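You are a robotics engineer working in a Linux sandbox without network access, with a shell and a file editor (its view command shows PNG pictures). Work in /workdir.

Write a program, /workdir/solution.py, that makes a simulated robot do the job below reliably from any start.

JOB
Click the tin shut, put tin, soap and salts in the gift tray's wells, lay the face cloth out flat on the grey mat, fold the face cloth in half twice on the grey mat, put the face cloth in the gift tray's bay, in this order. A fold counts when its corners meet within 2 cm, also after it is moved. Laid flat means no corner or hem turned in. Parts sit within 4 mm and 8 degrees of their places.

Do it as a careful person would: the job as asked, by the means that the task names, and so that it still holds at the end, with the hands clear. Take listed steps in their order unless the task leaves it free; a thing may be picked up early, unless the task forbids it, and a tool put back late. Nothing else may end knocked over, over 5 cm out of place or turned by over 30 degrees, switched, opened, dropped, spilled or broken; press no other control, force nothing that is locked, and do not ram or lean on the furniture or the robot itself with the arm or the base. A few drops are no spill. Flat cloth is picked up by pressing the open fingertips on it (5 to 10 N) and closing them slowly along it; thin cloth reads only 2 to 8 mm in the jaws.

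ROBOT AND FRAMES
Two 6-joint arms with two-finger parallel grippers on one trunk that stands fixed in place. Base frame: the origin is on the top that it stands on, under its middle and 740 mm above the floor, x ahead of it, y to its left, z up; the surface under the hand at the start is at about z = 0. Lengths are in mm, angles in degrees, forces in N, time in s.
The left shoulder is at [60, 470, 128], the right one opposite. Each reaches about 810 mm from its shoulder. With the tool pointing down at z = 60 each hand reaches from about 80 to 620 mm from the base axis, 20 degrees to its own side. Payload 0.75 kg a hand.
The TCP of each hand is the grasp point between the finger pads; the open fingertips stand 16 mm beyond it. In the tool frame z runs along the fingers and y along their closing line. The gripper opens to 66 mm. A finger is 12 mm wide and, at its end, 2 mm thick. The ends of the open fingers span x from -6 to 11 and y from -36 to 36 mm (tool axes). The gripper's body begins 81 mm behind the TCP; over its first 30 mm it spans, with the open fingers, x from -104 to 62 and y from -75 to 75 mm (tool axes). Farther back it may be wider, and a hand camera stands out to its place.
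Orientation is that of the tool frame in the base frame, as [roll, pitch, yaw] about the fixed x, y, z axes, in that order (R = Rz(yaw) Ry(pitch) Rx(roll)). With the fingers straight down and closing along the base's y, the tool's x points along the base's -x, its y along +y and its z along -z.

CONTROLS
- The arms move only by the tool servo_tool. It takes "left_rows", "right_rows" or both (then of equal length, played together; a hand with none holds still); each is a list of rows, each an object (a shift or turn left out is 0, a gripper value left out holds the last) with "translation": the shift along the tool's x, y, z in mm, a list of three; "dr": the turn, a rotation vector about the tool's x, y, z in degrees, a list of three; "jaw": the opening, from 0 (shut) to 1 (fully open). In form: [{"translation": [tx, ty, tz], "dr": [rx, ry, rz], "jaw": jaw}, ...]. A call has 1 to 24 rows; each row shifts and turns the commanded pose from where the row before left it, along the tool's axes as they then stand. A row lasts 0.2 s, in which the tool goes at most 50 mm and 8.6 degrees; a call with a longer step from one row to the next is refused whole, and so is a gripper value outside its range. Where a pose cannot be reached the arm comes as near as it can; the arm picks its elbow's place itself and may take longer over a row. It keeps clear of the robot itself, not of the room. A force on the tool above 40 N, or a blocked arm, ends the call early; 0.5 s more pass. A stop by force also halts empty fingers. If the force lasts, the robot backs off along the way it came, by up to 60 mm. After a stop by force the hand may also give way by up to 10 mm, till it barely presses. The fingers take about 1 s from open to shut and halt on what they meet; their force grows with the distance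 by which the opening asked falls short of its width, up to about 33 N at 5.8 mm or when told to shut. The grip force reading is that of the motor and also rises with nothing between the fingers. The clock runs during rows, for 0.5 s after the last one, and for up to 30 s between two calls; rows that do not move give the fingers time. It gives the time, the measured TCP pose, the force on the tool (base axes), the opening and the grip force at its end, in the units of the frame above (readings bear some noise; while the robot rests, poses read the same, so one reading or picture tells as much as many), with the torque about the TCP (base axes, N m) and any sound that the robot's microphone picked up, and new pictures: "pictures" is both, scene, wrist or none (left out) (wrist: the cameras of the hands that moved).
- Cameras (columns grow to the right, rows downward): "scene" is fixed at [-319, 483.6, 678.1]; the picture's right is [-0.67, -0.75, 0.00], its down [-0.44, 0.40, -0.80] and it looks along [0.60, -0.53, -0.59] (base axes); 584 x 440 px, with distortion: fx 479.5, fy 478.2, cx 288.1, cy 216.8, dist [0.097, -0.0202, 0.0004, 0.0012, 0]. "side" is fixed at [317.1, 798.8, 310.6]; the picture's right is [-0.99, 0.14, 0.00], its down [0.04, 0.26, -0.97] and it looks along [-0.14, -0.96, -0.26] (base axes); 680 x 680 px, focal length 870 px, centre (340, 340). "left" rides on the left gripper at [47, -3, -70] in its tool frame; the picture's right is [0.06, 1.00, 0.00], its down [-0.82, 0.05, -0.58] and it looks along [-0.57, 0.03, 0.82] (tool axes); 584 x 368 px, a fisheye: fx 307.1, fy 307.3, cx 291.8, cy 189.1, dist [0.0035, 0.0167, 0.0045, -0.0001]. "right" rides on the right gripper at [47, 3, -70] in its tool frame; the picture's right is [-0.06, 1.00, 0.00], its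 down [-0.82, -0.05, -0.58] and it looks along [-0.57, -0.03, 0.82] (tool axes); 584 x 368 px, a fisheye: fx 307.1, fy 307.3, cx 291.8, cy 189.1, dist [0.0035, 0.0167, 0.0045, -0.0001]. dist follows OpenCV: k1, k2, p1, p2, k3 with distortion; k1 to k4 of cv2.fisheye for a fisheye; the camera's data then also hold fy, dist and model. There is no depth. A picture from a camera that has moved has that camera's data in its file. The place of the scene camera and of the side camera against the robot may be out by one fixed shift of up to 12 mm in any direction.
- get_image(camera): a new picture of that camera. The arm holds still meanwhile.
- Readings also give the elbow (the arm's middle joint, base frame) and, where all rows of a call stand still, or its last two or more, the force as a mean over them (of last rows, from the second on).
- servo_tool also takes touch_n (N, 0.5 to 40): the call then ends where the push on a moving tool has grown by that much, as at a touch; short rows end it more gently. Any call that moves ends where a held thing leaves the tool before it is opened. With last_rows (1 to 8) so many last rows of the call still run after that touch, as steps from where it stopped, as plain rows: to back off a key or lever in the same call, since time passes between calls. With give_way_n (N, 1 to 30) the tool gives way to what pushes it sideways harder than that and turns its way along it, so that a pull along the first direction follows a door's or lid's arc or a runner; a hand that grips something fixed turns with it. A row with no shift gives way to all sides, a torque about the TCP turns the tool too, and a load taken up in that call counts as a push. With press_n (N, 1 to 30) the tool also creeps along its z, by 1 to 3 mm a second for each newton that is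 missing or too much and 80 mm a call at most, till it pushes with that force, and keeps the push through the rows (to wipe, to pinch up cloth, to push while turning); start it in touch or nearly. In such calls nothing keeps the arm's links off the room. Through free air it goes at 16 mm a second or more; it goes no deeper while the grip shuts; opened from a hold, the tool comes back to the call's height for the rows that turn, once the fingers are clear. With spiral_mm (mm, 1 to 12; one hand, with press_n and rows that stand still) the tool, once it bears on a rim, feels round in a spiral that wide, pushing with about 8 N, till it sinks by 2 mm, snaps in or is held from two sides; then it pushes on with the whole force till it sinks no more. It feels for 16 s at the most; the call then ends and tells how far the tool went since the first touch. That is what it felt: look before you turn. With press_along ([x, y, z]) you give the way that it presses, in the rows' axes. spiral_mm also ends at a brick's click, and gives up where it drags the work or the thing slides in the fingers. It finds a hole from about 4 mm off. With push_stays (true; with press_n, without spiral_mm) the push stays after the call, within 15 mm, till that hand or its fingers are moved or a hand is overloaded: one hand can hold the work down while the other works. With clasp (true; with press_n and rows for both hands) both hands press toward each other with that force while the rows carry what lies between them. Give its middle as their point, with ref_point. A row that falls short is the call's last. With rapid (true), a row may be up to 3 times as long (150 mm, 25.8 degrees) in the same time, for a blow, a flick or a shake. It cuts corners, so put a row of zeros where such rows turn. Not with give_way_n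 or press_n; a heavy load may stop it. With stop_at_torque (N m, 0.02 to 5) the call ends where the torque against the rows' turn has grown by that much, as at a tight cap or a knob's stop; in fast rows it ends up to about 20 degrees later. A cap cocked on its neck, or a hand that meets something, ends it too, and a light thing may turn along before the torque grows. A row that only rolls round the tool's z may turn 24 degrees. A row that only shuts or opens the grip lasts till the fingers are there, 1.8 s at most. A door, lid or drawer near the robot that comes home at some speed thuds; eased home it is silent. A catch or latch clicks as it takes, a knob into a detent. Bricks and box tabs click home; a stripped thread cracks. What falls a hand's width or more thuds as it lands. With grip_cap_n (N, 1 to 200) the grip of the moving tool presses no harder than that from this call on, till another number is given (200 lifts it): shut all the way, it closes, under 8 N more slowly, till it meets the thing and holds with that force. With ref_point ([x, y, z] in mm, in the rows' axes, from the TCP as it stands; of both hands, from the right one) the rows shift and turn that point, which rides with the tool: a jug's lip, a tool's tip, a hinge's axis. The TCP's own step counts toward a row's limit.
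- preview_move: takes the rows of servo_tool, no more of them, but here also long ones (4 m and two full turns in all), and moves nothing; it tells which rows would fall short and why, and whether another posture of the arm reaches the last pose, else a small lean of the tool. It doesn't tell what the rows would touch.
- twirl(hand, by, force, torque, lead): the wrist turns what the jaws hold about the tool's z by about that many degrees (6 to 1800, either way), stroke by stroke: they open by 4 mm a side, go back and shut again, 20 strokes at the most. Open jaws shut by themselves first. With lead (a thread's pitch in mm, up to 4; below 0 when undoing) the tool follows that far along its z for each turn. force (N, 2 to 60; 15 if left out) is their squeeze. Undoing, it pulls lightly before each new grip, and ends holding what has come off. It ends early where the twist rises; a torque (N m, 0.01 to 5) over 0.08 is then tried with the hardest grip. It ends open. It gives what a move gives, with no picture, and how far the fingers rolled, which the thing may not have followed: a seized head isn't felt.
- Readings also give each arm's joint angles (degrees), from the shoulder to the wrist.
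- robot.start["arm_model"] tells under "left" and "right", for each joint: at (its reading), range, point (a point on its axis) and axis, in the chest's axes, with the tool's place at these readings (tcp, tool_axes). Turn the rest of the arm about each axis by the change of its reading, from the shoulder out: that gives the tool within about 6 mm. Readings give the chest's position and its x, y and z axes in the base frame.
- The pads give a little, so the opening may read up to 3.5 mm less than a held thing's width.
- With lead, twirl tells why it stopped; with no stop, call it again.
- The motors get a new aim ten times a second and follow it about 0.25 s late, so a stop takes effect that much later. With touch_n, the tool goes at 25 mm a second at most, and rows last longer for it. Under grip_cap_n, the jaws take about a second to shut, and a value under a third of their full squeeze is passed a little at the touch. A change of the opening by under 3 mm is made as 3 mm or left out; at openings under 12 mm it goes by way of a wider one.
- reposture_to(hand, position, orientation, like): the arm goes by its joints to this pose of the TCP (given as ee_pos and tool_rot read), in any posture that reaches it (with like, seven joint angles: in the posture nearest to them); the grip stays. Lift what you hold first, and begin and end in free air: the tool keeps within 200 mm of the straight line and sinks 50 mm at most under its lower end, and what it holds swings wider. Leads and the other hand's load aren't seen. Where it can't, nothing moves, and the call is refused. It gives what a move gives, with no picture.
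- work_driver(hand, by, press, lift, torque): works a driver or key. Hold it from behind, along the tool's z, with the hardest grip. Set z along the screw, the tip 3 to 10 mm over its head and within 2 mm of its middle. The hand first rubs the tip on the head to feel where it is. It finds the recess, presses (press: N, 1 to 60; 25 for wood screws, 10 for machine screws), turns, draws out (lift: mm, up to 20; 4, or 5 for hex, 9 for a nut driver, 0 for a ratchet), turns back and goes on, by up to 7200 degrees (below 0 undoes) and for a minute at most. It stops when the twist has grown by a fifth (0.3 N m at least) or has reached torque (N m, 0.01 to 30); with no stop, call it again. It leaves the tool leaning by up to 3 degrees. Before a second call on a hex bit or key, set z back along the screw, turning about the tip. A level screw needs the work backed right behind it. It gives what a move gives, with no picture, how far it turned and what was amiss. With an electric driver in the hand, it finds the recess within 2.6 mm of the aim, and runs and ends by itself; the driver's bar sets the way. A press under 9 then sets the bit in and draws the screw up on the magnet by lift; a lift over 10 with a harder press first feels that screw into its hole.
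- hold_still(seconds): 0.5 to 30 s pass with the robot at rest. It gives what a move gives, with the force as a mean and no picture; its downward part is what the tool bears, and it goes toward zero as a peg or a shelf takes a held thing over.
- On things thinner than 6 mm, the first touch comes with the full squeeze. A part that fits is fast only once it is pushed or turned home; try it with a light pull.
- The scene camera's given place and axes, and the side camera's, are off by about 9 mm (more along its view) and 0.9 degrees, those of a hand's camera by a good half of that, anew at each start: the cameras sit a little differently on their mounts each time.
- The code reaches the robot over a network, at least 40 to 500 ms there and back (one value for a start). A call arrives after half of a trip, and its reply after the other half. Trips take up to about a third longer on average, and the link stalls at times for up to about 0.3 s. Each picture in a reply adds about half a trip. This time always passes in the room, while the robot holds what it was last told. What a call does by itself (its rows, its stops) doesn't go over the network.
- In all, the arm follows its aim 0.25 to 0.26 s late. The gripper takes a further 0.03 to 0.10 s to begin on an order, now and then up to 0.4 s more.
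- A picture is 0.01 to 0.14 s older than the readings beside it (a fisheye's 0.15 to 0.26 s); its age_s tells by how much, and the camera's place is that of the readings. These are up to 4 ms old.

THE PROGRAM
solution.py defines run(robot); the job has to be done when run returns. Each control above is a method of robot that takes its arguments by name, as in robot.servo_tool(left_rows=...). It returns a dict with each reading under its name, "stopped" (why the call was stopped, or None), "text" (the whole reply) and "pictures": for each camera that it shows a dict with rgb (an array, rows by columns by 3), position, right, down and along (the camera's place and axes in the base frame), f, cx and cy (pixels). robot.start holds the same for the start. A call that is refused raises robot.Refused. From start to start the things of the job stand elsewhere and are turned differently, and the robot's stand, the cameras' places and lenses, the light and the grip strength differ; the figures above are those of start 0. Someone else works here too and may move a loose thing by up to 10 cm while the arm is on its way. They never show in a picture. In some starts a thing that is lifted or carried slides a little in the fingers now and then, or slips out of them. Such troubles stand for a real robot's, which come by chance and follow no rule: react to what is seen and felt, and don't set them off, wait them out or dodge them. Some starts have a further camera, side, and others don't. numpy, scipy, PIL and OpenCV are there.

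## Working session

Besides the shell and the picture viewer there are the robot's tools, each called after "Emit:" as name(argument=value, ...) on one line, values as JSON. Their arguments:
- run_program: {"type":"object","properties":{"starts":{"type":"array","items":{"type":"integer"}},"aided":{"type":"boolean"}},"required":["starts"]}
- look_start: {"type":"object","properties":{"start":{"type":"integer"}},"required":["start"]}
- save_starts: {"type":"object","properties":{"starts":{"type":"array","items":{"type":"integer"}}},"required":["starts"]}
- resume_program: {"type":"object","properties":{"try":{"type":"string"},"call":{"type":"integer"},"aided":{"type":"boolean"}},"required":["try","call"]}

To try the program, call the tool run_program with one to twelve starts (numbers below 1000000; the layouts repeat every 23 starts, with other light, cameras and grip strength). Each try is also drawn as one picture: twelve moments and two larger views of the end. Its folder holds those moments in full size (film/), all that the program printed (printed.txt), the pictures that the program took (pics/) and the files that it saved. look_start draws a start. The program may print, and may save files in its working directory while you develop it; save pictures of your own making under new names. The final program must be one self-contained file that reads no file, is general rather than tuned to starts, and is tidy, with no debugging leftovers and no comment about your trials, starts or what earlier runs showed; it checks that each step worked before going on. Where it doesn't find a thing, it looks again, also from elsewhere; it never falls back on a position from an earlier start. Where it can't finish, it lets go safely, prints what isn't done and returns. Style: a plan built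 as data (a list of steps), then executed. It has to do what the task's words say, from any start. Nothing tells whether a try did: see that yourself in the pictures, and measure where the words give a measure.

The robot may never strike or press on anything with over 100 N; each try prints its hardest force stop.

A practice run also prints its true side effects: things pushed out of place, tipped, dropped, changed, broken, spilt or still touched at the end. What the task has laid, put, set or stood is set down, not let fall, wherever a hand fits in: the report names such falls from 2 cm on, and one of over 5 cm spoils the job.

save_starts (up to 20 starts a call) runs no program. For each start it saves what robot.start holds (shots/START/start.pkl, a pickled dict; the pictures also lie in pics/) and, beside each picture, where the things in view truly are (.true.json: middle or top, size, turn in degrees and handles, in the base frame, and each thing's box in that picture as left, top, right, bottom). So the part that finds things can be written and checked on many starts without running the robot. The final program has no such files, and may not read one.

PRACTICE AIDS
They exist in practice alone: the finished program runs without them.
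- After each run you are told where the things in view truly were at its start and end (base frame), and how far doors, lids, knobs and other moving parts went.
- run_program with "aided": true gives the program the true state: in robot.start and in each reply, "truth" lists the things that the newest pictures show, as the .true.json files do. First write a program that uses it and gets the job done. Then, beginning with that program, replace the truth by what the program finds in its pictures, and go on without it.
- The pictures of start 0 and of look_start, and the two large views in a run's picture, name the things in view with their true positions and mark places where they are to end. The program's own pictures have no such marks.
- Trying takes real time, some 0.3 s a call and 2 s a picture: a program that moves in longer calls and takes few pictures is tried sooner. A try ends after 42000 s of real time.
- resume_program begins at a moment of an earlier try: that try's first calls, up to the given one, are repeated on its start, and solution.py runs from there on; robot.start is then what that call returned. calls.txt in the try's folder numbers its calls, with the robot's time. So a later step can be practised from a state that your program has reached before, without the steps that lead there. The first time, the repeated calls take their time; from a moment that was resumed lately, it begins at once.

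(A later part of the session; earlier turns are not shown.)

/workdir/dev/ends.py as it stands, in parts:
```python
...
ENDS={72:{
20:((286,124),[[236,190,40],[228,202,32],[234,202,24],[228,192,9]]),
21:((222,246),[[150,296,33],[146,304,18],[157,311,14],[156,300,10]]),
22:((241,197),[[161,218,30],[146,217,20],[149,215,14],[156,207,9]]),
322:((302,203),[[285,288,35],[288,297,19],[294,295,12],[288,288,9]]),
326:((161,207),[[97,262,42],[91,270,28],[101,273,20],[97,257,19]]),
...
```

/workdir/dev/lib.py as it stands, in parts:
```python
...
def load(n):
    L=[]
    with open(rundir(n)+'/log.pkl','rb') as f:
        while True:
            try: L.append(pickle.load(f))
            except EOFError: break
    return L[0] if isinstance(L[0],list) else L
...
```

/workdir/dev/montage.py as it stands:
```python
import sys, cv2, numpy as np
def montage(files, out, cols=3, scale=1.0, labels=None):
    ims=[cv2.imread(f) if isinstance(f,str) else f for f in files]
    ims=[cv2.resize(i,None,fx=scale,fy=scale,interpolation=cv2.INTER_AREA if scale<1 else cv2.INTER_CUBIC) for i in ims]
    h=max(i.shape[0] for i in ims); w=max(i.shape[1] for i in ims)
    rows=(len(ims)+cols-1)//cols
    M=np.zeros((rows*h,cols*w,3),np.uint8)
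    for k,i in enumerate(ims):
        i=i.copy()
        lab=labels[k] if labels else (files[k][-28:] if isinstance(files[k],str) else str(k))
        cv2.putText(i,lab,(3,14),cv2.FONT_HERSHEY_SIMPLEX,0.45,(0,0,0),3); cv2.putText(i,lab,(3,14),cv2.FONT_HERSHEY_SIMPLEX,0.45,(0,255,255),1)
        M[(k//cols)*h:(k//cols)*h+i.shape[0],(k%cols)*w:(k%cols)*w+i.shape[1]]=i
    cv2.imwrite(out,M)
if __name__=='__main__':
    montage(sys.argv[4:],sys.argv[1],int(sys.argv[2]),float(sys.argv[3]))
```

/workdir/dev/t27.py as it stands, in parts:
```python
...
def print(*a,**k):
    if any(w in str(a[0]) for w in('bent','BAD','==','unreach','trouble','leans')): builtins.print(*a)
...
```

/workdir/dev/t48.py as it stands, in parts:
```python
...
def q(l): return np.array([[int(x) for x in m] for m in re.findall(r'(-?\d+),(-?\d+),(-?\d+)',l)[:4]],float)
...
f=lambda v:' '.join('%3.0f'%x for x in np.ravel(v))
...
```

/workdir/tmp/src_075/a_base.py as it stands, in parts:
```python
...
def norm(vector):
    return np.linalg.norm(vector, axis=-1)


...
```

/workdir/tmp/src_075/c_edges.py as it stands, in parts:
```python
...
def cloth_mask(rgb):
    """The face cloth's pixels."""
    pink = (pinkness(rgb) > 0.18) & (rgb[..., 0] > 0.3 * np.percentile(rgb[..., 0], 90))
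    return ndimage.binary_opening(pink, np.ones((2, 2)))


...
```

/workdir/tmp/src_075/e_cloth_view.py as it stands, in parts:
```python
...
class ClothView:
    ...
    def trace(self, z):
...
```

Emit:
run_program(starts=[403,404,405,406,407,408,409,410,411,412,413,414], aided=true)

```text
start 403: the program ran to its end; ended at 403 s after 154 calls; force stops 0; side effects: none; picture: runs/076_start403/film.png
truly, at the start (base frame, mm): scrub tin middle [222.0, 262.0, 23.0], turned -76.0 degrees; soap bar middle [156.0, 144.0, 20.0], turned -84.0 degrees; bath salt tube middle [249.0, 166.0, 37.0], turned -76.0 degrees; tin lid middle [129.0, 236.0, 12.0], turned -76.0 degrees; face cloth middle [309.0, -542.0, 23.0], its own corners [[299.0, -617.0, 5.0], [358.0, -537.0, 3.0], [291.0, -402.0, 3.0], [230.0, -619.0, 4.0]], 32% lying open; grey mat top [185.0, -210.0, 0.0], turned 90.0 degrees; gift tray's bay top [183.0, 201.0, 6.0], turned -76.0 degrees; gift tray middle [223.0, 211.0, 12.0], turned -76.0 degrees; cotton bud pot middle [675.0, -480.0, 48.0], turned -75.0 degrees
truly, at the end (base frame, mm): scrub tin middle [309.0, 304.0, 29.0], turned -79.0 degrees; soap bar middle [327.0, 231.0, 28.0], turned -75.0 degrees; bath salt tube middle [344.0, 164.0, 37.0], turned -75.0 degrees; tin lid middle [309.0, 304.0, 44.0], turned -74.0 degrees; face cloth middle [177.0, 187.0, 18.0], its own corners [[108.0, 249.0, 26.0], [102.0, 253.0, 18.0], [110.0, 255.0, 10.0], [111.0, 236.0, 9.0]], 26% lying open; grey mat top [185.0, -210.0, 0.0], turned 90.0 degrees; gift tray's bay top [183.0, 201.0, 6.0], turned -75.0 degrees; gift tray middle [223.0, 211.0, 12.0], turned -75.0 degrees; cotton bud pot middle [675.0, -480.0, 48.0],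 turned -75.0 degrees
wall 632 s |

start 404: the program ran to its end; ended at 403 s after 158 calls; force stops 0; side effects: none; picture: runs/076_start404/film.png
truly, at the start (base frame, mm): scrub tin middle [195.0, 180.0, 23.0], turned 39.0 degrees; soap bar middle [330.0, 170.0, 20.0], turned 31.0 degrees; bath salt tube middle [271.0, 246.0, 37.0], turned 39.0 degrees; tin lid middle [258.0, 107.0, 12.0], turned 39.0 degrees; face cloth middle [306.0, -483.0, 23.0], its own corners [[293.0, -555.0, 7.0], [358.0, -481.0, 3.0], [296.0, -343.0, 3.0], [228.0, -554.0, 4.0]], 32% lying open; grey mat top [185.0, -210.0, 0.0], turned 90.0 degrees; gift tray's bay top [267.0, 171.0, 6.0], turned 39.0 degrees; gift tray middle [241.0, 203.0, 12.0], turned 39.0 degrees
truly, at the end (base frame, mm): scrub tin middle [121.0, 243.0, 29.0], turned 35.0 degrees; soap bar middle [178.0, 289.0, 28.0], turned 40.0 degrees; bath salt tube middle [232.0, 333.0, 37.0], turned 39.0 degrees; tin lid middle [121.0, 243.0, 44.0], turned 40.0 degrees; face cloth middle [271.0, 165.0, 20.0], its own corners [[188.0, 187.0, 28.0], [175.0, 186.0, 17.0], [183.0, 191.0, 12.0], [188.0, 175.0, 10.0]], 26% lying open; grey mat top [185.0, -210.0, 0.0], turned 90.0 degrees; gift tray's bay top [267.0, 171.0, 6.0], turned 39.0 degrees; gift tray middle [241.0, 203.0, 12.0], turned 39.0 degrees; cotton bud pot middle [675.0, -480.0, 48.0], turned -75.0 degrees
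wall 607 s |

start 405: the program ran to its end; ended at 540 s after 192 calls; force stops 0; side effects: none; picture: runs/076_start405/film.png
truly, at the start (base frame, mm): scrub tin middle [348.0, 163.0, 23.0], turned 146.0 degrees; soap bar middle [319.0, 296.0, 20.0], turned 138.0 degrees; bath salt tube middle [264.0, 217.0, 37.0], turned 146.0 degrees; tin lid middle [400.0, 245.0, 12.0], turned 146.0 degrees; face cloth middle [315.0, -392.0, 22.0], its own corners [[303.0, -464.0, 8.0], [368.0, -389.0, 3.0], [295.0, -252.0, 3.0], [242.0, -471.0, 4.0]], 33% lying open; grey mat top [185.0, -110.0, 0.0], turned 90.0 degrees; gift tray's bay top [336.0, 235.0, 6.0], turned 146.0 degrees; gift tray middle [313.0, 201.0, 12.0], turned 146.0 degrees
truly, at the end (base frame, mm): scrub tin middle [310.0, 75.0, 29.0], turned 141.0 degrees; soap bar middle [248.0, 118.0, 28.0], turned 146.0 degrees; bath salt tube middle [191.0, 155.0, 37.0], turned 141.0 degrees; tin lid middle [310.0, 75.0, 44.0], turned 144.0 degrees; face cloth middle [341.0, 228.0, 20.0], its own corners [[334.0, 314.0, 34.0], [332.0, 322.0, 24.0], [335.0, 321.0, 18.0], [329.0, 317.0, 10.0]], 26% lying open; grey mat top [185.0, -110.0, 0.0], turned 90.0 degrees; gift tray's bay top [337.0, 234.0, 6.0], turned 146.0 degrees; gift tray middle [314.0, 200.0, 12.0], turned 146.0 degrees; cotton bud pot middle [675.0, -380.0, 48.0], turned -75.0 degrees; jar candle middle [665.0, -500.0, 45.0], turned -100.0 degrees
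wall 789 s |

start 406: the program ran to its end; ended at 516 s after 198 calls; force stops 0; side effects: none; picture: runs/076_start406/film.png
truly, at the start (base frame, mm): scrub tin middle [225.0, 52.0, 23.0], turned 45.0 degrees; soap bar middle [361.0, 55.0, 20.0], turned 37.0 degrees; bath salt tube middle [295.0, 124.0, 37.0], turned 45.0 degrees; tin lid middle [295.0, -15.0, 12.0], turned 45.0 degrees; face cloth middle [323.0, -411.0, 21.0], its own corners [[309.0, -487.0, 7.0], [379.0, -418.0, 3.0], [335.0, -269.0, 3.0], [246.0, -479.0, 4.0]], 34% lying open; grey mat top [185.0, -110.0, 0.0], turned 90.0 degrees; gift tray's bay top [298.0, 50.0, 6.0], turned 45.0 degrees
truly, at the end (base frame, mm): scrub tin middle [151.0, 117.0, 29.0], turned 36.0 degrees; soap bar middle [209.0, 167.0, 28.0], turned 42.0 degrees; bath salt tube middle [258.0, 214.0, 37.0], turned 51.0 degrees; tin lid middle [151.0, 117.0, 44.0], turned 38.0 degrees; face cloth middle [308.0, 48.0, 21.0], its own corners [[221.0, 52.0, 31.0], [212.0, 51.0, 16.0], [218.0, 69.0, 15.0], [220.0, 57.0, 10.0]], 25% lying open; grey mat top [185.0, -110.0, 0.0], turned 90.0 degrees; gift tray's bay top [300.0, 54.0, 6.0], turned 42.0 degrees; gift tray middle [273.0, 84.0, 12.0], turned 42.0 degrees; cotton bud pot middle [675.0, -380.0, 48.0], turned -75.0 degrees; jar candle middle [665.0, -500.0, 45.0], turned -100.0 degrees
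wall 759 s |

start 407: the program ran to its end; ended at 439 s after 168 calls; force stops 0; side effects: none; picture: runs/076_start407/film.png
truly, at the start (base frame, mm): scrub tin middle [281.0, 268.0, 23.0], turned -102.0 degrees; soap bar middle [169.0, 190.0, 20.0], turned -110.0 degrees; bath salt tube middle [263.0, 169.0, 37.0], turned -102.0 degrees; tin lid middle [185.0, 285.0, 12.0], turned -102.0 degrees; face cloth middle [328.0, -442.0, 23.0], its own corners [[316.0, -513.0, 3.0], [379.0, -440.0, 3.0], [316.0, -302.0, 3.0], [243.0, -512.0, 4.0]], 32% lying open; grey mat top [185.0, -110.0, 0.0], turned 90.0 degrees; gift tray's bay top [219.0, 229.0, 6.0], turned -102.0 degrees; gift tray middle [259.0, 221.0, 12.0], turned -102.0 degrees; cotton bud pot middle [675.0, -380.0, 48.0], turned -75.0 degrees
truly, at the end (base frame, mm): scrub tin middle [376.0, 266.0, 29.0], turned -106.0 degrees; soap bar middle [361.0, 193.0, 28.0], turned -102.0 degrees; bath salt tube middle [347.0, 126.0, 37.0], turned -102.0 degrees; tin lid middle [376.0, 266.0, 44.0], turned -102.0 degrees; face cloth middle [218.0, 226.0, 20.0], its own corners [[175.0, 298.0, 31.0], [177.0, 315.0, 14.0], [180.0, 308.0, 10.0], [189.0, 305.0, 9.0]], 26% lying open; grey mat top [185.0, -110.0, 0.0], turned 90.0 degrees; gift tray's bay top [219.0, 229.0, 6.0], turned -102.0 degrees; gift tray middle [259.0, 221.0, 12.0], turned -102.0 degrees; cotton bud pot middle [675.0, -380.0, 48.0], turned -75.0 degrees
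wall 680 s |

start 408: the program ran to its end; ended at 484 s after 189 calls; force stops 0; side effects: none; picture: runs/076_start408/film.png
truly, at the start (base frame, mm): scrub tin middle [308.0, 34.0, 23.0], turned 135.0 degrees; soap bar middle [305.0, 170.0, 20.0], turned 127.0 degrees; bath salt tube middle [236.0, 104.0, 37.0], turned 135.0 degrees; tin lid middle [375.0, 104.0, 12.0], turned 135.0 degrees; face cloth middle [287.0, -554.0, 23.0], its own corners [[284.0, -629.0, 5.0], [332.0, -543.0, 3.0], [251.0, -418.0, 3.0], [219.0, -635.0, 4.0]], 31% lying open; grey mat top [185.0, -210.0, 0.0], turned 90.0 degrees; gift tray's bay top [310.0, 107.0, 6.0], turned 135.0 degrees
truly, at the end (base frame, mm): scrub tin middle [267.0, -44.0, 29.0], turned 139.0 degrees; soap bar middle [210.0, 7.0, 28.0], turned 139.0 degrees; bath salt tube middle [158.0, 51.0, 37.0], turned 143.0 degrees; tin lid middle [267.0, -44.0, 44.0], turned 141.0 degrees; face cloth middle [310.0, 100.0, 21.0], its own corners [[314.0, 192.0, 28.0], [318.0, 199.0, 18.0], [325.0, 192.0, 14.0], [320.0, 182.0, 9.0]], 26% lying open; grey mat top [185.0, -210.0, 0.0], turned 90.0 degrees; gift tray's bay top [312.0, 112.0, 6.0], turned 139.0 degrees; gift tray middle [285.0, 81.0, 12.0], turned 139.0 degrees
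wall 704 s |

start 409: the program ran to its end; ended at 439 s after 169 calls; force stops 1, the hardest at 44 N; side effects: none; picture: runs/076_start409/film.png
truly, at the start (base frame, mm): scrub tin middle [299.0, 141.0, 23.0], turned 91.0 degrees; soap bar middle [391.0, 241.0, 20.0], turned 83.0 degrees; bath salt tube middle [295.0, 241.0, 37.0], turned 91.0 degrees; tin lid middle [396.0, 145.0, 12.0], turned 91.0 degrees; face cloth middle [273.0, -495.0, 21.0], its own corners [[248.0, -567.0, 7.0], [328.0, -507.0, 3.0], [301.0, -355.0, 3.0], [182.0, -551.0, 6.0]], 34% lying open; grey mat top [185.0, -160.0, 0.0], turned 90.0 degrees; gift tray's bay top [351.0, 192.0, 6.0], turned 91.0 degrees; gift tray middle [310.0, 191.0, 12.0], turned 91.0 degrees
truly, at the end (base frame, mm): scrub tin middle [206.0, 121.0, 29.0], turned 89.0 degrees; soap bar middle [203.0, 195.0, 28.0], turned 90.0 degrees; bath salt tube middle [202.0, 265.0, 37.0], turned 93.0 degrees; tin lid middle [206.0, 121.0, 44.0], turned 92.0 degrees; face cloth middle [352.0, 176.0, 18.0], its own corners [[293.0, 245.0, 30.0], [287.0, 250.0, 13.0], [299.0, 253.0, 14.0], [304.0, 248.0, 9.0]], 27% lying open; grey mat top [185.0, -160.0, 0.0], turned 90.0 degrees; gift tray's bay top [351.0, 192.0, 6.0], turned 91.0 degrees; gift tray middle [310.0, 191.0, 12.0], turned 91.0 degrees; cotton bud pot middle [675.0, -430.0, 48.0], turned -75.0 degrees
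wall 650 s |

start 410: the program ran to its end; ended at 625 s after 206 calls; force stops 0; side effects: none; picture: runs/076_start410/film.png
truly, at the start (base frame, mm): scrub tin middle [145.0, 180.0, 23.0], turned 111.0 degrees; soap bar middle [197.0, 306.0, 20.0], turned 103.0 degrees; bath salt tube middle [107.0, 272.0, 37.0], turned 111.0 degrees; tin lid middle [235.0, 217.0, 12.0], turned 111.0 degrees; face cloth middle [306.0, -510.0, 22.0], its own corners [[281.0, -579.0, 7.0], [360.0, -519.0, 3.0], [319.0, -368.0, 3.0], [214.0, -569.0, 4.0]], 33% lying open; grey mat top [135.0, -160.0, 0.0], turned 90.0 degrees; gift tray's bay top [176.0, 246.0, 6.0], turned 111.0 degrees; gift tray middle [138.0, 231.0, 12.0], turned 111.0 degrees
truly, at the end (base frame, mm): scrub tin middle [64.0, 128.0, 29.0], turned 109.0 degrees; soap bar middle [35.0, 198.0, 28.0], turned 111.0 degrees; bath salt tube middle [11.0, 264.0, 37.0], turned 111.0 degrees; tin lid middle [64.0, 128.0, 44.0], turned 112.0 degrees; face cloth middle [185.0, 245.0, 21.0], its own corners [[108.0, 287.0, 29.0], [100.0, 292.0, 13.0], [108.0, 297.0, 11.0], [116.0, 288.0, 9.0]], 26% lying open; grey mat top [135.0, -160.0, 0.0], turned 90.0 degrees; gift tray's bay top [176.0, 246.0, 6.0], turned 111.0 degrees; gift tray middle [138.0, 231.0, 12.0], turned 111.0 degrees; cotton bud pot middle [625.0, -430.0, 48.0], turned -75.0 degrees; jar candle middle [615.0, -550.0, 45.0], turned -100.0 degrees
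wall 944 s |

start 411: the program ran to its end; ended at 603 s after 211 calls; force stops 0; side effects: none; picture: runs/076_start411/film.png
truly, at the start (base frame, mm): scrub tin middle [237.0, 86.0, 23.0], turned 91.0 degrees; soap bar middle [329.0, 185.0, 20.0], turned 83.0 degrees; bath salt tube middle [233.0, 186.0, 37.0], turned 91.0 degrees; tin lid middle [334.0, 89.0, 12.0], turned 91.0 degrees; face cloth middle [276.0, -354.0, 21.0], its own corners [[263.0, -429.0, 5.0], [332.0, -355.0, 3.0], [277.0, -213.0, 3.0], [189.0, -424.0, 4.0]], 34% lying open; grey mat top [185.0, -60.0, 0.0], turned 90.0 degrees; gift tray's bay top [289.0, 137.0, 6.0], turned 91.0 degrees; gift tray middle [248.0, 136.0, 12.0], turned 91.0 degrees; cotton bud pot middle [675.0, -330.0, 48.0], turned -75.0 degrees
truly, at the end (base frame, mm): scrub tin middle [139.0, 62.0, 29.0], turned 91.0 degrees; soap bar middle [138.0, 138.0, 28.0], turned 90.0 degrees; bath salt tube middle [138.0, 206.0, 37.0], turned 92.0 degrees; tin lid middle [139.0, 62.0, 44.0], turned 91.0 degrees; face cloth middle [284.0, 127.0, 21.0], its own corners [[231.0, 198.0, 39.0], [225.0, 205.0, 29.0], [226.0, 203.0, 23.0], [238.0, 195.0, 14.0]], 25% lying open; grey mat top [185.0, -60.0, 0.0], turned 90.0 degrees; gift tray's bay top [286.0, 131.0, 6.0], turned 90.0 degrees; gift tray middle [245.0, 131.0, 12.0], turned 90.0 degrees; jar candle middle [665.0, -450.0, 45.0], turned -100.0 degrees
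wall 912 s |

start 412: the program ran to its end; ended at 556 s after 187 calls; force stops 0; side effects: none; picture: runs/076_start412/film.png
truly, at the start (base frame, mm): scrub tin middle [278.0, 207.0, 23.0], turned -171.0 degrees; soap bar middle [167.0, 285.0, 20.0], turned -179.0 degrees; bath salt tube middle [180.0, 190.0, 37.0], turned -171.0 degrees; tin lid middle [262.0, 302.0, 12.0], turned -171.0 degrees; face cloth middle [271.0, -425.0, 22.0], its own corners [[253.0, -497.0, 7.0], [325.0, -427.0, 3.0], [278.0, -285.0, 3.0], [185.0, -492.0, 5.0]], 33% lying open; grey mat top [135.0, -160.0, 0.0], turned 90.0 degrees; gift tray's bay top [221.0, 252.0, 6.0], turned -171.0 degrees; gift tray middle [227.0, 211.0, 12.0], turned -171.0 degrees; cotton bud pot middle [625.0, -430.0, 48.0], turned -75.0 degrees
truly, at the end (base frame, mm): scrub tin middle [310.0, 117.0, 29.0], turned -176.0 degrees; soap bar middle [236.0, 105.0, 28.0], turned -171.0 degrees; bath salt tube middle [168.0, 95.0, 37.0], turned -172.0 degrees; tin lid middle [310.0, 117.0, 44.0], turned -172.0 degrees; face cloth middle [223.0, 244.0, 21.0], its own corners [[162.0, 302.0, 29.0], [145.0, 301.0, 19.0], [156.0, 307.0, 16.0], [156.0, 301.0, 10.0]], 25% lying open; grey mat top [135.0, -160.0, 0.0], turned 90.0 degrees; gift tray's bay top [221.0, 251.0, 6.0], turned -171.0 degrees; gift tray middle [227.0, 211.0, 12.0], turned -171.0 degrees; cotton bud pot middle [625.0, -430.0, 48.0], turned -75.0 degrees; jar candle middle [615.0, -550.0, 45.0], turned -100.0 degrees
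wall 943 s |

start 413: the program ran to its end; ended at 434 s after 169 calls; force stops 0; side effects: none; picture: runs/076_start413/film.png
truly, at the start (base frame, mm): scrub tin middle [305.0, 185.0, 23.0], turned -144.0 degrees; soap bar middle [170.0, 205.0, 20.0], turned -152.0 degrees; bath salt tube middle [225.0, 125.0, 37.0], turned -144.0 degrees; tin lid middle [246.0, 263.0, 12.0], turned -144.0 degrees; face cloth middle [366.0, -539.0, 22.0], its own corners [[317.0, -595.0, 5.0], [410.0, -564.0, 3.0], [430.0, -412.0, 3.0], [266.0, -567.0, 4.0]], 32% lying open; grey mat top [185.0, -210.0, 0.0], turned 90.0 degrees; gift tray's bay top [233.0, 199.0, 6.0], turned -144.0 degrees; gift tray middle [257.0, 166.0, 12.0], turned -144.0 degrees; cotton bud pot middle [675.0, -480.0, 48.0], turned -75.0 degrees; jar candle middle [665.0, -600.0, 45.0], turned -100.0 degrees
truly, at the end (base frame, mm): scrub tin middle [373.0, 119.0, 29.0], turned -150.0 degrees; soap bar middle [312.0, 75.0, 28.0], turned -144.0 degrees; bath salt tube middle [258.0, 36.0, 37.0], turned -144.0 degrees; tin lid middle [373.0, 119.0, 44.0], turned -144.0 degrees; face cloth middle [246.0, 199.0, 22.0], its own corners [[172.0, 228.0, 30.0], [158.0, 235.0, 21.0], [158.0, 234.0, 15.0], [161.0, 222.0, 9.0]], 25% lying open; grey mat top [185.0, -210.0, 0.0], turned 90.0 degrees; gift tray's bay top [233.0, 199.0, 6.0], turned -144.0 degrees; gift tray middle [257.0, 166.0, 12.0], turned -144.0 degrees; cotton bud pot middle [675.0, -480.0, 48.0], turned -75.0 degrees
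wall 673 s |

start 414: the program ran to its end; ended at 533 s after 191 calls; force stops 0; side effects: none; picture: runs/076_start414/film.png
truly, at the start (base frame, mm): scrub tin middle [314.0, 137.0, 23.0], turned 147.0 degrees; soap bar middle [282.0, 269.0, 20.0], turned 139.0 degrees; bath salt tube middle [228.0, 189.0, 37.0], turned 147.0 degrees; tin lid middle [364.0, 220.0, 12.0], turned 147.0 degrees; face cloth middle [283.0, -546.0, 22.0], its own corners [[252.0, -615.0, 6.0], [335.0, -558.0, 3.0], [316.0, -409.0, 3.0], [188.0, -594.0, 5.0]], 33% lying open; grey mat top [185.0, -160.0, 0.0], turned 90.0 degrees; gift tray's bay top [300.0, 209.0, 6.0], turned 147.0 degrees; gift tray middle [278.0, 174.0, 12.0], turned 147.0 degrees; cotton bud pot middle [675.0, -430.0, 48.0], turned -75.0 degrees
truly, at the end (base frame, mm): scrub tin middle [276.0, 48.0, 29.0], turned 143.0 degrees; soap bar middle [216.0, 90.0, 28.0], turned 148.0 degrees; bath salt tube middle [156.0, 126.0, 37.0], turned 147.0 degrees; tin lid middle [276.0, 48.0, 44.0], turned 147.0 degrees; face cloth middle [301.0, 204.0, 20.0], its own corners [[291.0, 290.0, 30.0], [288.0, 301.0, 15.0], [295.0, 297.0, 12.0], [293.0, 285.0, 9.0]], 26% lying open; grey mat top [185.0, -160.0, 0.0], turned 90.0 degrees; gift tray's bay top [300.0, 209.0, 6.0], turned 147.0 degrees; gift tray middle [278.0, 174.0, 12.0], turned 147.0 degrees
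wall 751 s |
```

```bash
cd /workdir && python3 dev/t48.py 76
```

```text
start variant         | fold1 R(s,x) L(s,x) | max c0-c1 | c2-c3 | mov-lie  z0 || bay max ...
403                 | 12  13   9 -10 || 13: -11   1 |  5  12 | -3   4 z21 || 19:  -5   4 | 19   4 |  7  -4 z26
404                 | 10  12   6 -11 || 13: -11   7 |  6   9 | -2   1 z24 || 17:  -7  11 | 15   7 |  5  -1 z28
405                 | 10   8  10 -11 || 13:  -6   5 | 10   8 | -4   0 z24 ||  9:  -6   6 |  6   3 |  0   2 z34
406                 | 11  10   7 -11 || 19:  -8   7 |  8   9 |-10  -3 z28 || 18:  -6   7 | 10   7 | -6  -9 z31
407                 |  4   5   3  -5 || 21: -21   5 |  2   3 | -4   3 z22 || 17: -17   0 |  1  -9 | -1  -8 z31
408                 | 15  11   7 -15 || 18: -10   6 | 10  15 |  0   2 z23 || 17:  -8   1 | 12   1 |  4  -9 z28
409                 |  9   8   6 -12 || 16:  -9   5 |  7   9 | -7  -1 z24 || 17:  -6   6 |  5  -5 | -2 -12 z30
410                 | 12  13   9  -9 || 15: -11  10 |  9   6 | -5   0 z24 || 16:  -8   5 | 12  -4 |  0  -8 z29
411                 |  9   9   6 -11 || 12:  -8   6 |  6   8 | -4   4 z25 || 16:  -7   6 |  9 -12 |  3  -4 z39
412                 | 13  13   7  -9 || 16:  -5  15 |  7   7 | -5   3 z27 || 17:  -2  17 |  6   1 | -2  -3 z29
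413                 | 11  11   6  -8 || 21: -19   7 |  7   7 | -5   9 z24 || 16: -14   7 | 11   5 | -0   7 z30
414                 | 12  11   6 -11 || 14: -11   8 |  6  10 | -2   2 z24 || 17:  -8   8 | 12  -4 |  2  -6 z30
```

```bash
cd /workdir && cat > dev/t100.py <<'E'
import sys,re,glob,numpy as np
exec(open('/workdir/dev/t48.py').read().split('import os')[0])
print('start|plan c0-c1|tilt lean et|sight|gap|took c0 c1 (rel plan c0)|apexlen| apex c0-c1 | done A split p t| wiped A split p t z0 top')
rows=[]
for run in sys.argv[1:]:
  for d in sorted(glob.glob('/workdir/runs/%03d_*'%int(run)),key=lambda d:int(d.split('start')[1])):
    S=open(d+'/trace.txt').read()
    if 'snap 8' not in S or 'snap 9' not in S: continue
    T=[l[1:].strip() for l in S.split('snap 8')[-1].split('snap 9')[0].split('\n') if l.startswith('!')]; g=lambda t:[l for l in T if l.startswith(t)][-1]
    tail=lambda l:q(l.split(']')[-1] if '<' not in l else l.split('<')[0])
    P,K,A,D,W=(tail(g(t)) for t in('plan','took','apex','done','wiped'))
    pl=re.findall(r'-?\d+',g('plan').split(']')[0]); gap=float(re.findall(r'[\d.]+',g('took'))[0])
    s=lambda Q:'%s %3.0f %s'%(f((Q[0]-Q[1])[:2]),(Q[2]-Q[3]-Q[0]+Q[1])[0],f((Q[:2].mean(0)-Q[2:].mean(0))[:2]))
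    sp=(W[2]-W[3]-W[0]+W[1])[0]
    rows.append((sp,'%s|%s|%s|%4.1f|%s %s|%s|%s|%s|%s %2.0f %s'%(d.split('start')[1],f((P[0]-P[1])[:2]),f(list(map(int,pl))),gap,f(K[0]-P[0]),f(K[1]-P[0]),g('apex').split("'")[1],f(A[0]-A[1]),s(D),s(W),W[0,2],g('wiped').split('top')[1][:-1])))
for r in sorted(rows): print(r[1])
E
python3 dev/t100.py 70 71 74 76
```

```text
start|plan c0-c1|tilt lean et|sight|gap|took c0 c1 (rel plan c0)|apexlen| apex c0-c1 | done A split p t| wiped A split p t z0 top
380|-11  23| 10   0  45   8| 7.8|  2   9   5  -5 -16  25|40.2|-23  28 -21| -2  25  10 -11  -4| -3  23  11 -10  -4 25 43
411| -9  10| 10   0  45  12| 8.1|-10  14   4   7  -6  32|51.1|-24  18 -30| -6   7  12  -5   4| -7   6  13  -4   4 25 40
412|-12  13| 10   0  45   4| 8.5|  1  19  12   0  -4  26|45.7|-16  26 -18| -6  15  14  -6   4| -5  15  13  -6   4 27 41
371|-14  10| 10   0  45   4| 6.6| 19  11  -1   5  -1  22|50.7|-14  20 -23|-21   7  24  -7   6|-13   1  14  -4   5 27 40
271| -9   8| 10   0  40  12| 9.9|-10  13   8  16  -4  34|49.3|-30  14 -27| -9   7  15  -6   2| -9   7  15  -6   2 24 41
292| -6   3| 10   0  45   4| 7.6| -6  18   0   2   4  11|52.3| -9  13 -18|-13   0  16   1   4|-13   0  16   1   4 21 40
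403|-12  13| 10   0  45   8| 6.2| 11   5  23  33   5  41|38.9|-23   7  -7|-14   3  22  -4   4|-11   1  16  -3   4 21 41
405|-10   8| 10   0  45  12|10.0| -4  11   6  16  -2  33|46.8|-27  12 -25| -6   5  16  -4   0| -6   5  16  -4   0 24 41
406|-11  11| 10   0  45   8| 7.1|  4   9  11   3  -7  23|47.1|-20  24 -11| -8   8  16 -10  -3| -8   8  16 -10  -3 28 38
409|-10   6| 10   0  45   4| 9.3| -8  14   6  15  -2  34|53.4|-24  13 -29|-10   6  16  -7  -1|-10   6  16  -7  -1 24 39
377| -9   6| 26   0  45   0| 8.4| -8  16   3  14  -1  33|47.7|-27  15 -32|-13   4  17  -2   3|-13   4  17  -2   3 24 40
404|-10  12| 20   0  45   4| 7.9| -6  10   5  11  -6  33|48.8|-24  13 -28|-11   7  17  -2   1|-11   7  17  -2   1 24 41
414|-12  11| 14   0  45   4| 8.2| -7  14   4  15  -7  33|50.5|-32  17 -26|-10   8  17  -2   2|-10   8  17  -2   2 24 43
261| -8  10| 43   0  45  12| 8.3| -8  12   4  10  -5  33|50.3|-27  15 -31|-13   5  18   0   8|-13   5  18   0   8 23 42
270|-15   9| 24   0  45   4| 7.7| -2  14   9  15  -3  36|47.5|-28  10 -28| -8   4  18  -1   1| -8   4  18  -1   1 22 37
284| -8   8| 10   0  45   8| 9.4| -8  14   5  16  -4  35|52.0|-32  16 -29|-11   6  18  -5   2|-11   6  18  -5   2 22 41
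287|-13  11| 18   0  45   4|10.4| -7  14   6  16  -5  34|48.9|-30  11 -28|-10   5  18   0   5|-10   5  18   0   5 22 43
290| -9   7| 10   0  45   4| 9.5| -5  11   8  10  -2  32|49.2|-23  11 -26|-11   7  18  -5  -2|-11   7  18  -5  -2 23 38
300|-14  11| 17   0  45   4| 7.8| -6  14   2  14  -4  33|46.8|-23  17 -28| -7   8  18  -2  -0| -7   8  18  -2  -0 24 41
372|-10   6| 10   0  45   4| 8.3| -5  11   5   9   0  33|52.2|-27   7 -30|-14   2  18  -9   2|-14   2  18  -9   2 24 40
379| -9   8| 25   0  45   0| 9.3| -6  12   0  17  -4  35|50.3|-31  11 -33|-14   4  18  -5   7|-14   4  18  -5   7 24 41
389|-12  12| 10   0  45   4| 8.7| -2  12   3  12  -5  32|51.7|-26  10 -30|-12   7  18  -2   6|-12   6  18  -2   6 23 41
272|-10   8| 10   0  40  12| 8.6|-10  14   4  14  -6  33|44.5|-33  19 -27|-12   4  19  -4   0|-12   4  19  -4   0 24 41
278| -4   5| 10   0  45   8| 8.7|  3  16   0  -7   7  15|50.7|  0  17 -24|-16   4  19   2   1|-16   4  19   2   1 23 43
279|-10   8| 10   0  45   8| 9.6| -2   9  14  16  -2  35|47.5|-27   7 -22|-14   2  20  -4   2|-13   2  19  -4   2 21 42
280| -9   8| 10   0  45  12|10.1| -2   9   8  18  -4  33|48.0|-29   9 -24|-14  -1  19  -2   4|-14  -1  19  -2   4 23 42
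291|-11   7| 10   0  45   8| 8.0| -4  14   6  14  -2  34|48.8|-25  13 -30|-13   5  19  -4  -2|-13   5  19  -4  -2 24 40
304|-10   6| 10   0  45   8| 8.4| -7  15   7  13   1  34|49.1|-24  11 -29|-13   3  19  -4   2|-13   3  19  -4   2 23 40
375| -9   5| 10   0  45   4| 7.4|  1  13   4   1   7  20|50.9| -1   5 -17|-13   4  19  -2   6|-13   4  19  -2   6 23 42
385|-13  10| 14   0  45   4| 7.7| -1  10   6   8  -4  33|51.1|-28   6 -29|-10   6  19  -6  -0|-10   6  19  -6  -0 23 37
269| -5   6| 10   0  35   8|10.8| -4   5   7  -2   1  22|51.6| -1   5 -17|-16   3  20  -4   6|-16   3  20  -4   6 25 40
277| -8   8| 50   0  45  16| 7.6|  5   9   8   0   1  17|52.0|  5   7 -10|-15   2  20   4   6|-15   2  20   4   6 23 41
295|-10  12| 10   0  45   8| 8.2| 15   8   3  -4   4  16|48.5|  4  10 -14|-17   7  23  -2  10|-14   6  20   0  10 25 43
305| -9   4| 15   0  45  12| 8.4| -9  16   5  13   1  34|48.3|-31  12 -30|-11  -1  21  -0  -1|-11  -1  20  -1  -1 23 40
390| -8  10| 15   0  45   0| 8.2| -6  12   4   8  -3  33|50.2|-26  10 -32|-13   9  20  -2   4|-13   9  20  -2   4 23 40
408|-15  12| 21   0  45   4| 7.5| -6  12   2  15  -8  32|45.9|-30  19 -26|-10   6  21   0   2|-10   6  21   0   2 23 41
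410|-11  13| 10   0  45   8| 9.0| -1  11   6  11  -8  33|48.4|-28  16 -27|-12   9  21  -4   0|-12   9  21  -4   0 24 41
282|-13  12| 50   0  45  16| 8.0|  3  13  10   5  -7  30|46.0|-27  15 -24|-18   8  28   0   8|-12   6  22   3   8 23 44
382|-10   9| 10   0  45   8|10.1| 20  10   9   7  -1  19|37.7|  2  12 -18|-25  10  30 -10  12|-18   3  22  -8   8 23 40
286|-12   9| 10   0  45   8| 6.8| 15   7   4   5  -5  23|46.0|-20  14 -30|-13   3  23  -4  -2|-13   3  23  -2  -2 25 41
407| -3   5| 10   0  45   4| 7.5| -5  27   6  -6  10  24|49.1|  2  16 -13|-21   5  23  -4   3|-21   5  23  -4   3 22 45
267|-10   8| 45   0  40   8| 9.1| -1  18   9   0  -3  25|46.4|-20  25 -21|-14  17  22  -5  10|-16  17  24  -6  10 30 49
266| -9  11| 28   0  45   4| 6.9| 19   7  20  27  -6  29|37.4|-23   9  -9|-20   3  26  -5   5|-19   3  25  -4   5 22 43
268|-12  10| 42   0  40   4| 7.2| 15   7   0   2  -6  19|43.5|-24  11 -31|-13   5  25   0   4|-13   5  25   0   4 26 44
386| -9   9| 10   0  45   4|10.8| -3   8  11   0   2  25|46.7| -5   5 -16|-16   4  21  -4   2|-20   2  25  -6   2 22 42
413|-11  12| 13   0  45   4|10.6| 20   9   4   6  -5   8|37.6|  3  17 -11|-23  15  28  -8  13|-19   8  25  -6   9 24 40
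368| -8   6| 15   0  45   4|10.9| 11  11  10   0   7  26|45.1|  1   8 -16|-18   7  22  -7   8|-22   7  26  -9   8 31 45
281| -9   8| 50   0  35  16|10.2| 18  12   1   1   6  23|42.2| -4  11 -23|-21  13  29  -6  13|-23  13  31  -8  13 31 53
```

```bash
cd /workdir && cat dev/t30.py; cat dev/t36.py; cat dev/lib.py | head -60; sed -n '/snap 8/,/snap 9/p' runs/076_start413/trace.txt | cut -c1-220
```

```text
exec(open('/workdir/dev/lib.py').read())
# wrist pictures (apex, down) of fold 1
ims=[];labs=[]
for rs in sys.argv[1].split(','):
    run,s=rs.split(':'); d='/workdir/runs/%03d_start%s'%(int(run),s); L=load(d); n=0; marks=[]
    for l in open(d+'/trace.txt'):
        if l.startswith('#'): n=int(l.split()[0][1:])
        if l.startswith('!'): marks.append((l[1:].split()[0],n))
    for cam in sys.argv[3].split(','):
      for tag in sys.argv[2].split(','):
        name,_,k=tag.partition(':'); n=[n for t,n in marks if t==name][int(k or 0)]
        i=next(i for i in range(n,-1,-1) if cam in (L[i]['out'].get('pictures') or {})); im=bgr(L[i]['out']['pictures'][cam]['rgb'])
        g=(im/255.)**0.8*255; ims.append(g[20:368,92:492].astype(np.uint8)); labs.append('%s #%d %s %s'%(rs,i,tag,cam[0]))
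montage(ims,'/workdir/tmp/m1.png',int(sys.argv[4]),float(sys.argv[5]),labs)
exec(open('/workdir/dev/lib.py').read())
# fixed-camera crops round the cloth at '!' tags: run:start,... tags cols scale [half]
ims=[];labs=[]; half=int(sys.argv[5]) if len(sys.argv)>5 else 110
for rs in sys.argv[1].split(','):
    run,s=rs.split(':'); d='/workdir/runs/%03d_start%s'%(int(run),s); L=load(d); n=0; marks=[]
    for l in open(d+'/trace.txt'):
        if l.startswith('#'): n=int(l.split()[0][1:])
        if l.startswith('!'): marks.append((l[1:].split()[0],n))
    for tag in sys.argv[2].split(','):
        name,_,k=tag.partition(':')
        try: n=[n for t,n in marks if t==name][int(k or 0)]
        except IndexError: ims.append(np.zeros((300,400,3),np.uint8)); labs.append(rs+' -'); continue
        i=next(i for i in range(n,-1,-1) if L[i]['name']=='get_image'); o=L[i]['out']; pic=list(o['pictures'].values())[0]; c=Camera(pic)
        t=truth(o,'face cloth'); p=np.array(t['centre'],float) if t else np.array([200,-100,10.]); x,y=c.pixels(p); r=half*c.focal[0]/norm(p-c.place[:3,3])
        M=np.array([[200/r,0,200-x*200/r],[0,200/r,150-y*200/r]]); ims.append(cv2.warpAffine(bgr(c.rgb),M,(400,300),flags=cv2.INTER_CUBIC)); labs.append('%s #%d %s'%(rs,i,tag))
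montage(ims,'/workdir/tmp/m1.png',int(sys.argv[3]),float(sys.argv[4]),labs)
import os
if os.path.exists('/workdir/tmp/m1.png'): os.remove('/workdir/tmp/m1.png')
import sys,glob,pickle,json; sys.path.insert(0,'/workdir/dev')
for _f in sorted(glob.glob('/workdir/src/[a-y]_*.py')): exec(compile(open(_f).read(),_f,'exec'))
from montage import montage
np.set_printoptions(suppress=True,linewidth=200,precision=2)
def rundir(n): return glob.glob('/workdir/runs/%03d_*'%n)[0] if isinstance(n,int) else n
def load(n):
    L=[]
    with open(rundir(n)+'/log.pkl','rb') as f:
        while True:
            try: L.append(pickle.load(f))
            except EOFError: break
    return L[0] if isinstance(L[0],list) else L
def truth(reply,name): return next((t for t in reply.get('truth',[]) if t['name']==name),None)
def bgr(a): return np.ascontiguousarray(a[...,::-1])
class FakeRobot:
    def __init__(s,start): s.start=start
def read_cal(path):
    return eval([l for l in open(path+'/trace.txt') if l.startswith('CAL')][-1][4:])
def cam_of(L,k,side,cal):
    arm=Arm(side,L[0]['out']); o,m=cal[side[0].upper()]; arm.offsets=np.array(o); arm.mount=np.array(m); arm.update(L[k]['out'])
    c=Camera(L[k]['out']['pictures'][side]); c.place=arm.true_tool()@arm.mount; return c
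def draw_view(v,im=None):
    c=v.camera; im=bgr(c.rgb).copy() if im is None else im
    for p,o in zip(c.pixels(raised(v.outline,3)),v.open): 
        x,y=np.round(p).astype(int)
        if 0<=y<im.shape[0] and 0<=x<im.shape[1]: im[y,x]=(0,255,0) if o else (0,0,255)
    for k in v.corners():
        a,b=np.round(c.pixels(raised([k.point,k.inside(30)],3))).astype(int); cv2.line(im,tuple(a),tuple(b),(255,0,0),1); cv2.putText(im,'%.1f'%k.flaw,tuple(a),0,.45,(255,255,255),1)
    return im
   snap 8 136
   true [[181, -322, 3], [169, -312, 13], [172, -39, 16], [164, -46, 6]] way [-0.0314, 0.9995] o [157.1, -38.0]
!  plan 13 [(0, 45, 4)] -285,15,3 -274,3,13 -1,15,16 -8,7,6
#137 t348.7 w384 R [ 211.  -299.    76.7] F[-0. -1.  4.] g60.0/0  
#138 t350.1 w386 R [ 211.8 -299.    61.1] F[2. 0. 4.] g60.0/0 ['right'] 
!  corner [ 1.  -2.2]
#139 t351.2 w386 R [ 212.9 -301.4   41.6] F[-0.  1.  3.] g60.0/0  
#140 t352.0 w388 R [ 213.4 -299.8   31.3] F[1. 2. 4.] g60.0/0  
#141 t356.3 w412 R [ 214.7 -297.8   20.7] F[-2. -1.  9.] g10.6/29  
   true [[189, -302, 7], [176, -317, 11], [166, -61, 16], [159, -68, 6]] way [-0.0314, 0.9995] o [157.1, -38.0]
!  took [10.6] [array([2., 4., 4.])] -265,24,7 -279,10,11 -23,8,16 -30,1,6
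#142 t357.7 w420 R [ 211.4 -312.1   33.1] F[ 5.  5. -2.] g9.9/26  
   true [[191, -331, 23], [174, -335, 33], [165, -71, 16], [158, -78, 6]] way [-0.0314, 0.9995] o [158.3, -75.7]
!  taut [array([ 207.1, -320.4,   17.3])] -256,25,23 -260,8,33 5,7,16 -2,0,6
#143 t360.7 w435 R [ 209.2 -213.2  122.4] F[-2. -5. -3.] g9.9/27 ['right'] 
!  corner [-3.5  0. ]
   true [[189, -233, 115], [172, -236, 126], [165, -73, 16], [157, -80, 6]] way [-0.0314, 0.9995] o [154.9, -75.7]
!  apex ['37.6'] -158,29,115 -161,12,126 2,10,16 -4,2,6
#144 t363.6 w447 R [ 202.5 -104.4   60.3] F[ -2. -10.   1.] g9.1/26  
#145 t365.0 w454 R [200.4 -99.7  37. ] F[0. 2. 4.] g9.1/25  
   true [[188, -123, 46], [165, -118, 51], [165, -73, 15], [157, -79, 6]] way [-0.0314, 0.9995] o [154.9, -75.7]
!  down [array([ 0., -0.,  2.])] -48,32,46 -43,9,51 2,10,15 -3,2,6
#146 t366.6 w461 R [200.  -99.5  36.7] F[2. 0. 3.] g40.3/0  
   true [[183, -103, 39], [168, -76, 32], [165, -73, 15], [157, -79, 6]] way [-0.0314, 0.9995] o [154.9, -75.7]
!  open -28,27,39 -1,13,32 2,10,15 -3,2,6
#147 t369.8 w469 R [196.4 -73.7 108.1] F[ 3.  8. -0.] g40.3/0 ['right'] 
   true [[181, -95, 26], [166, -72, 18], [164, -73, 11], [157, -79, 6]] way [-0.0314, 0.9995] o [154.9, -75.7]
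   cloth [[181, -95, 26], [166, -72, 18], [164, -73, 11], [157, -79, 6]] 0.27 46.0
!  done -20,26,26 3,11,18 2,9,11 -3,2,6 <4:29 al[-16   8   7   1] ac[ 14  -1  -3 -10] z[26 18 11  6] top46>
#148 t372.3 w471 R [ 176.7 -147.6   49.9] F[1. 0. 3.] g0.0/23  
#149 t374.7 w479 R [173.6 -74.   40.7] F[-2. -7. -0.] g0.0/22  
#150 t376.7 w484 R [172.8 -73.3  74.6] F[ 0.  1. -6.] g65.4/0 ['right'] 
   true [[174, -90, 24], [166, -71, 17], [164, -72, 11], [158, -79, 6]] way [-0.0314, 0.9995] o [154.9, -75.7]
   cloth [[174, -90, 24], [166, -71, 17], [164, -72, 11], [158, -79, 6]] 0.27 40.0
!  wiped -15,19,24 4,11,17 3,9,11 -3,3,6 <4:21 al[-12   7   6  -1] ac[ 8  1 -1 -8] z[24 17 11  6] top40>
#151 t379.4 w486 R [ 235.7 -127.7  219.9] F[1. 7. 2.] g65.4/0 ['right'] 
#152 t382.0 w489 R [ 235.6 -127.9  219.8] F[3. 5. 0.] g0.0/23 ['right'] 
   view [ 223.  -141.8] area 0.25 open 1.00
!  square [144. 140. 144. 136.] 5.7
   snap 9 152
```

```bash
cd /workdir && python3 dev/t30.py 76:404,76:409,76:414,76:413,76:403,76:407,74:382,74:368,74:386 apex:1 right 3 1.0
```

```text
(no output)
```

View /workdir/tmp/m1.png

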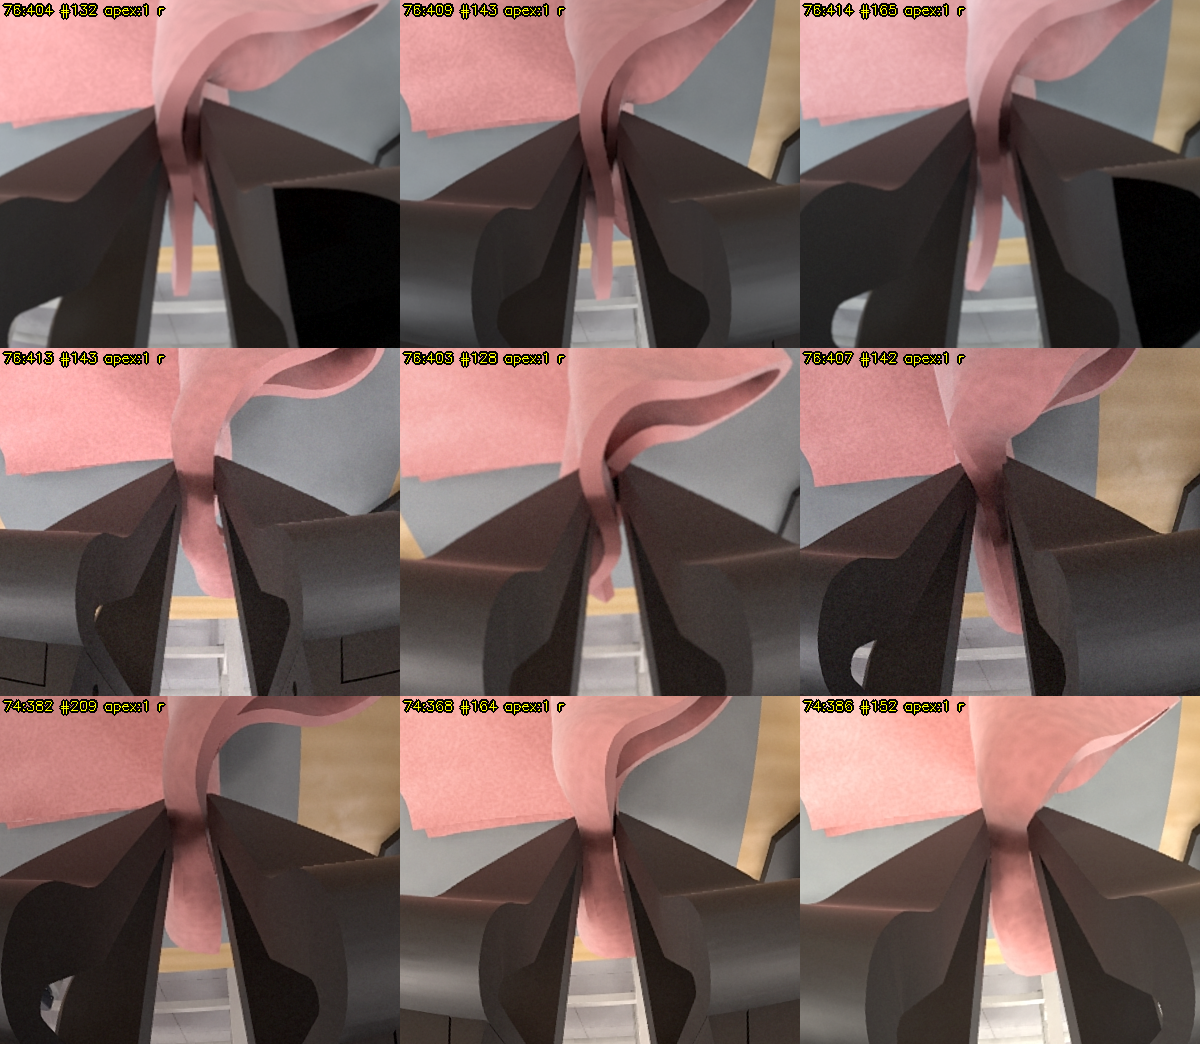

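```bash
cd /workdir && ls runs/075_start393/pics | tr '\n' ' ' | tail -c 700; echo; cat runs/075_start393/pics/150_right.json 2>/dev/null | head -c 600; cat > dev/t101.py <<'E'
exec(open('/workdir/dev/lib.py').read()); exec(open('/workdir/dev/ends.py').read())
import re
# the fold-2 apex picture of unaided runs: last right-hand picture with much pink between the fingers
ims=[];labs=[]
for run in map(int,sys.argv[1].split(',')):
  for s,(m,C) in ENDS[run].items():
    C=np.array(C,float); D=norm(C[:,None,:2]-C[None,:,:2]).max()
    for p in sorted(glob.glob('/workdir/runs/%03d_start%d/pics/*_right.png'%(run,s)))[::-1]:
        im=cv2.imread(p); j=json.load(open(p[:-3]+'json'))
        if cloth_mask(im[...,::-1].copy())[190:260,255:300].mean()>0.15 and im[200:300,200:230].mean()<70:
            ims.append(((im[20:340,192:392]/255.)**0.8*255).astype(np.uint8)); labs.append('%d %.0f #%s'%(s,D,p.split('/')[-1][:3])); break
montage(ims,'/workdir/tmp/m1.png',9,0.75,labs)
E
python3 dev/t101.py 72,73,75
```

```text
son 131_right.png 133_right.json 133_right.png 135_right.json 135_right.png 144_right.json 144_right.png 145_right.json 145_right.png 149_left.json 149_left.png 149_right.json 149_right.png 154_left.json 154_left.png 154_right.json 154_right.png 159_left.json 159_left.png 159_right.json 159_right.png 161_right.json 161_right.png 163_right.json 163_right.png 172_right.json 172_right.png 173_right.json 173_right.png 175_right.json 175_right.png 180_right.json 180_right.png 185_right.json 185_right.png 188_right.json 188_right.png 189_right.json 189_right.png 191_right.json 191_right.png 192_left.json 192_left.png 195_left.json 195_left.png 208_left.json 208_left.png 209_left.json 209_left.png 
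```

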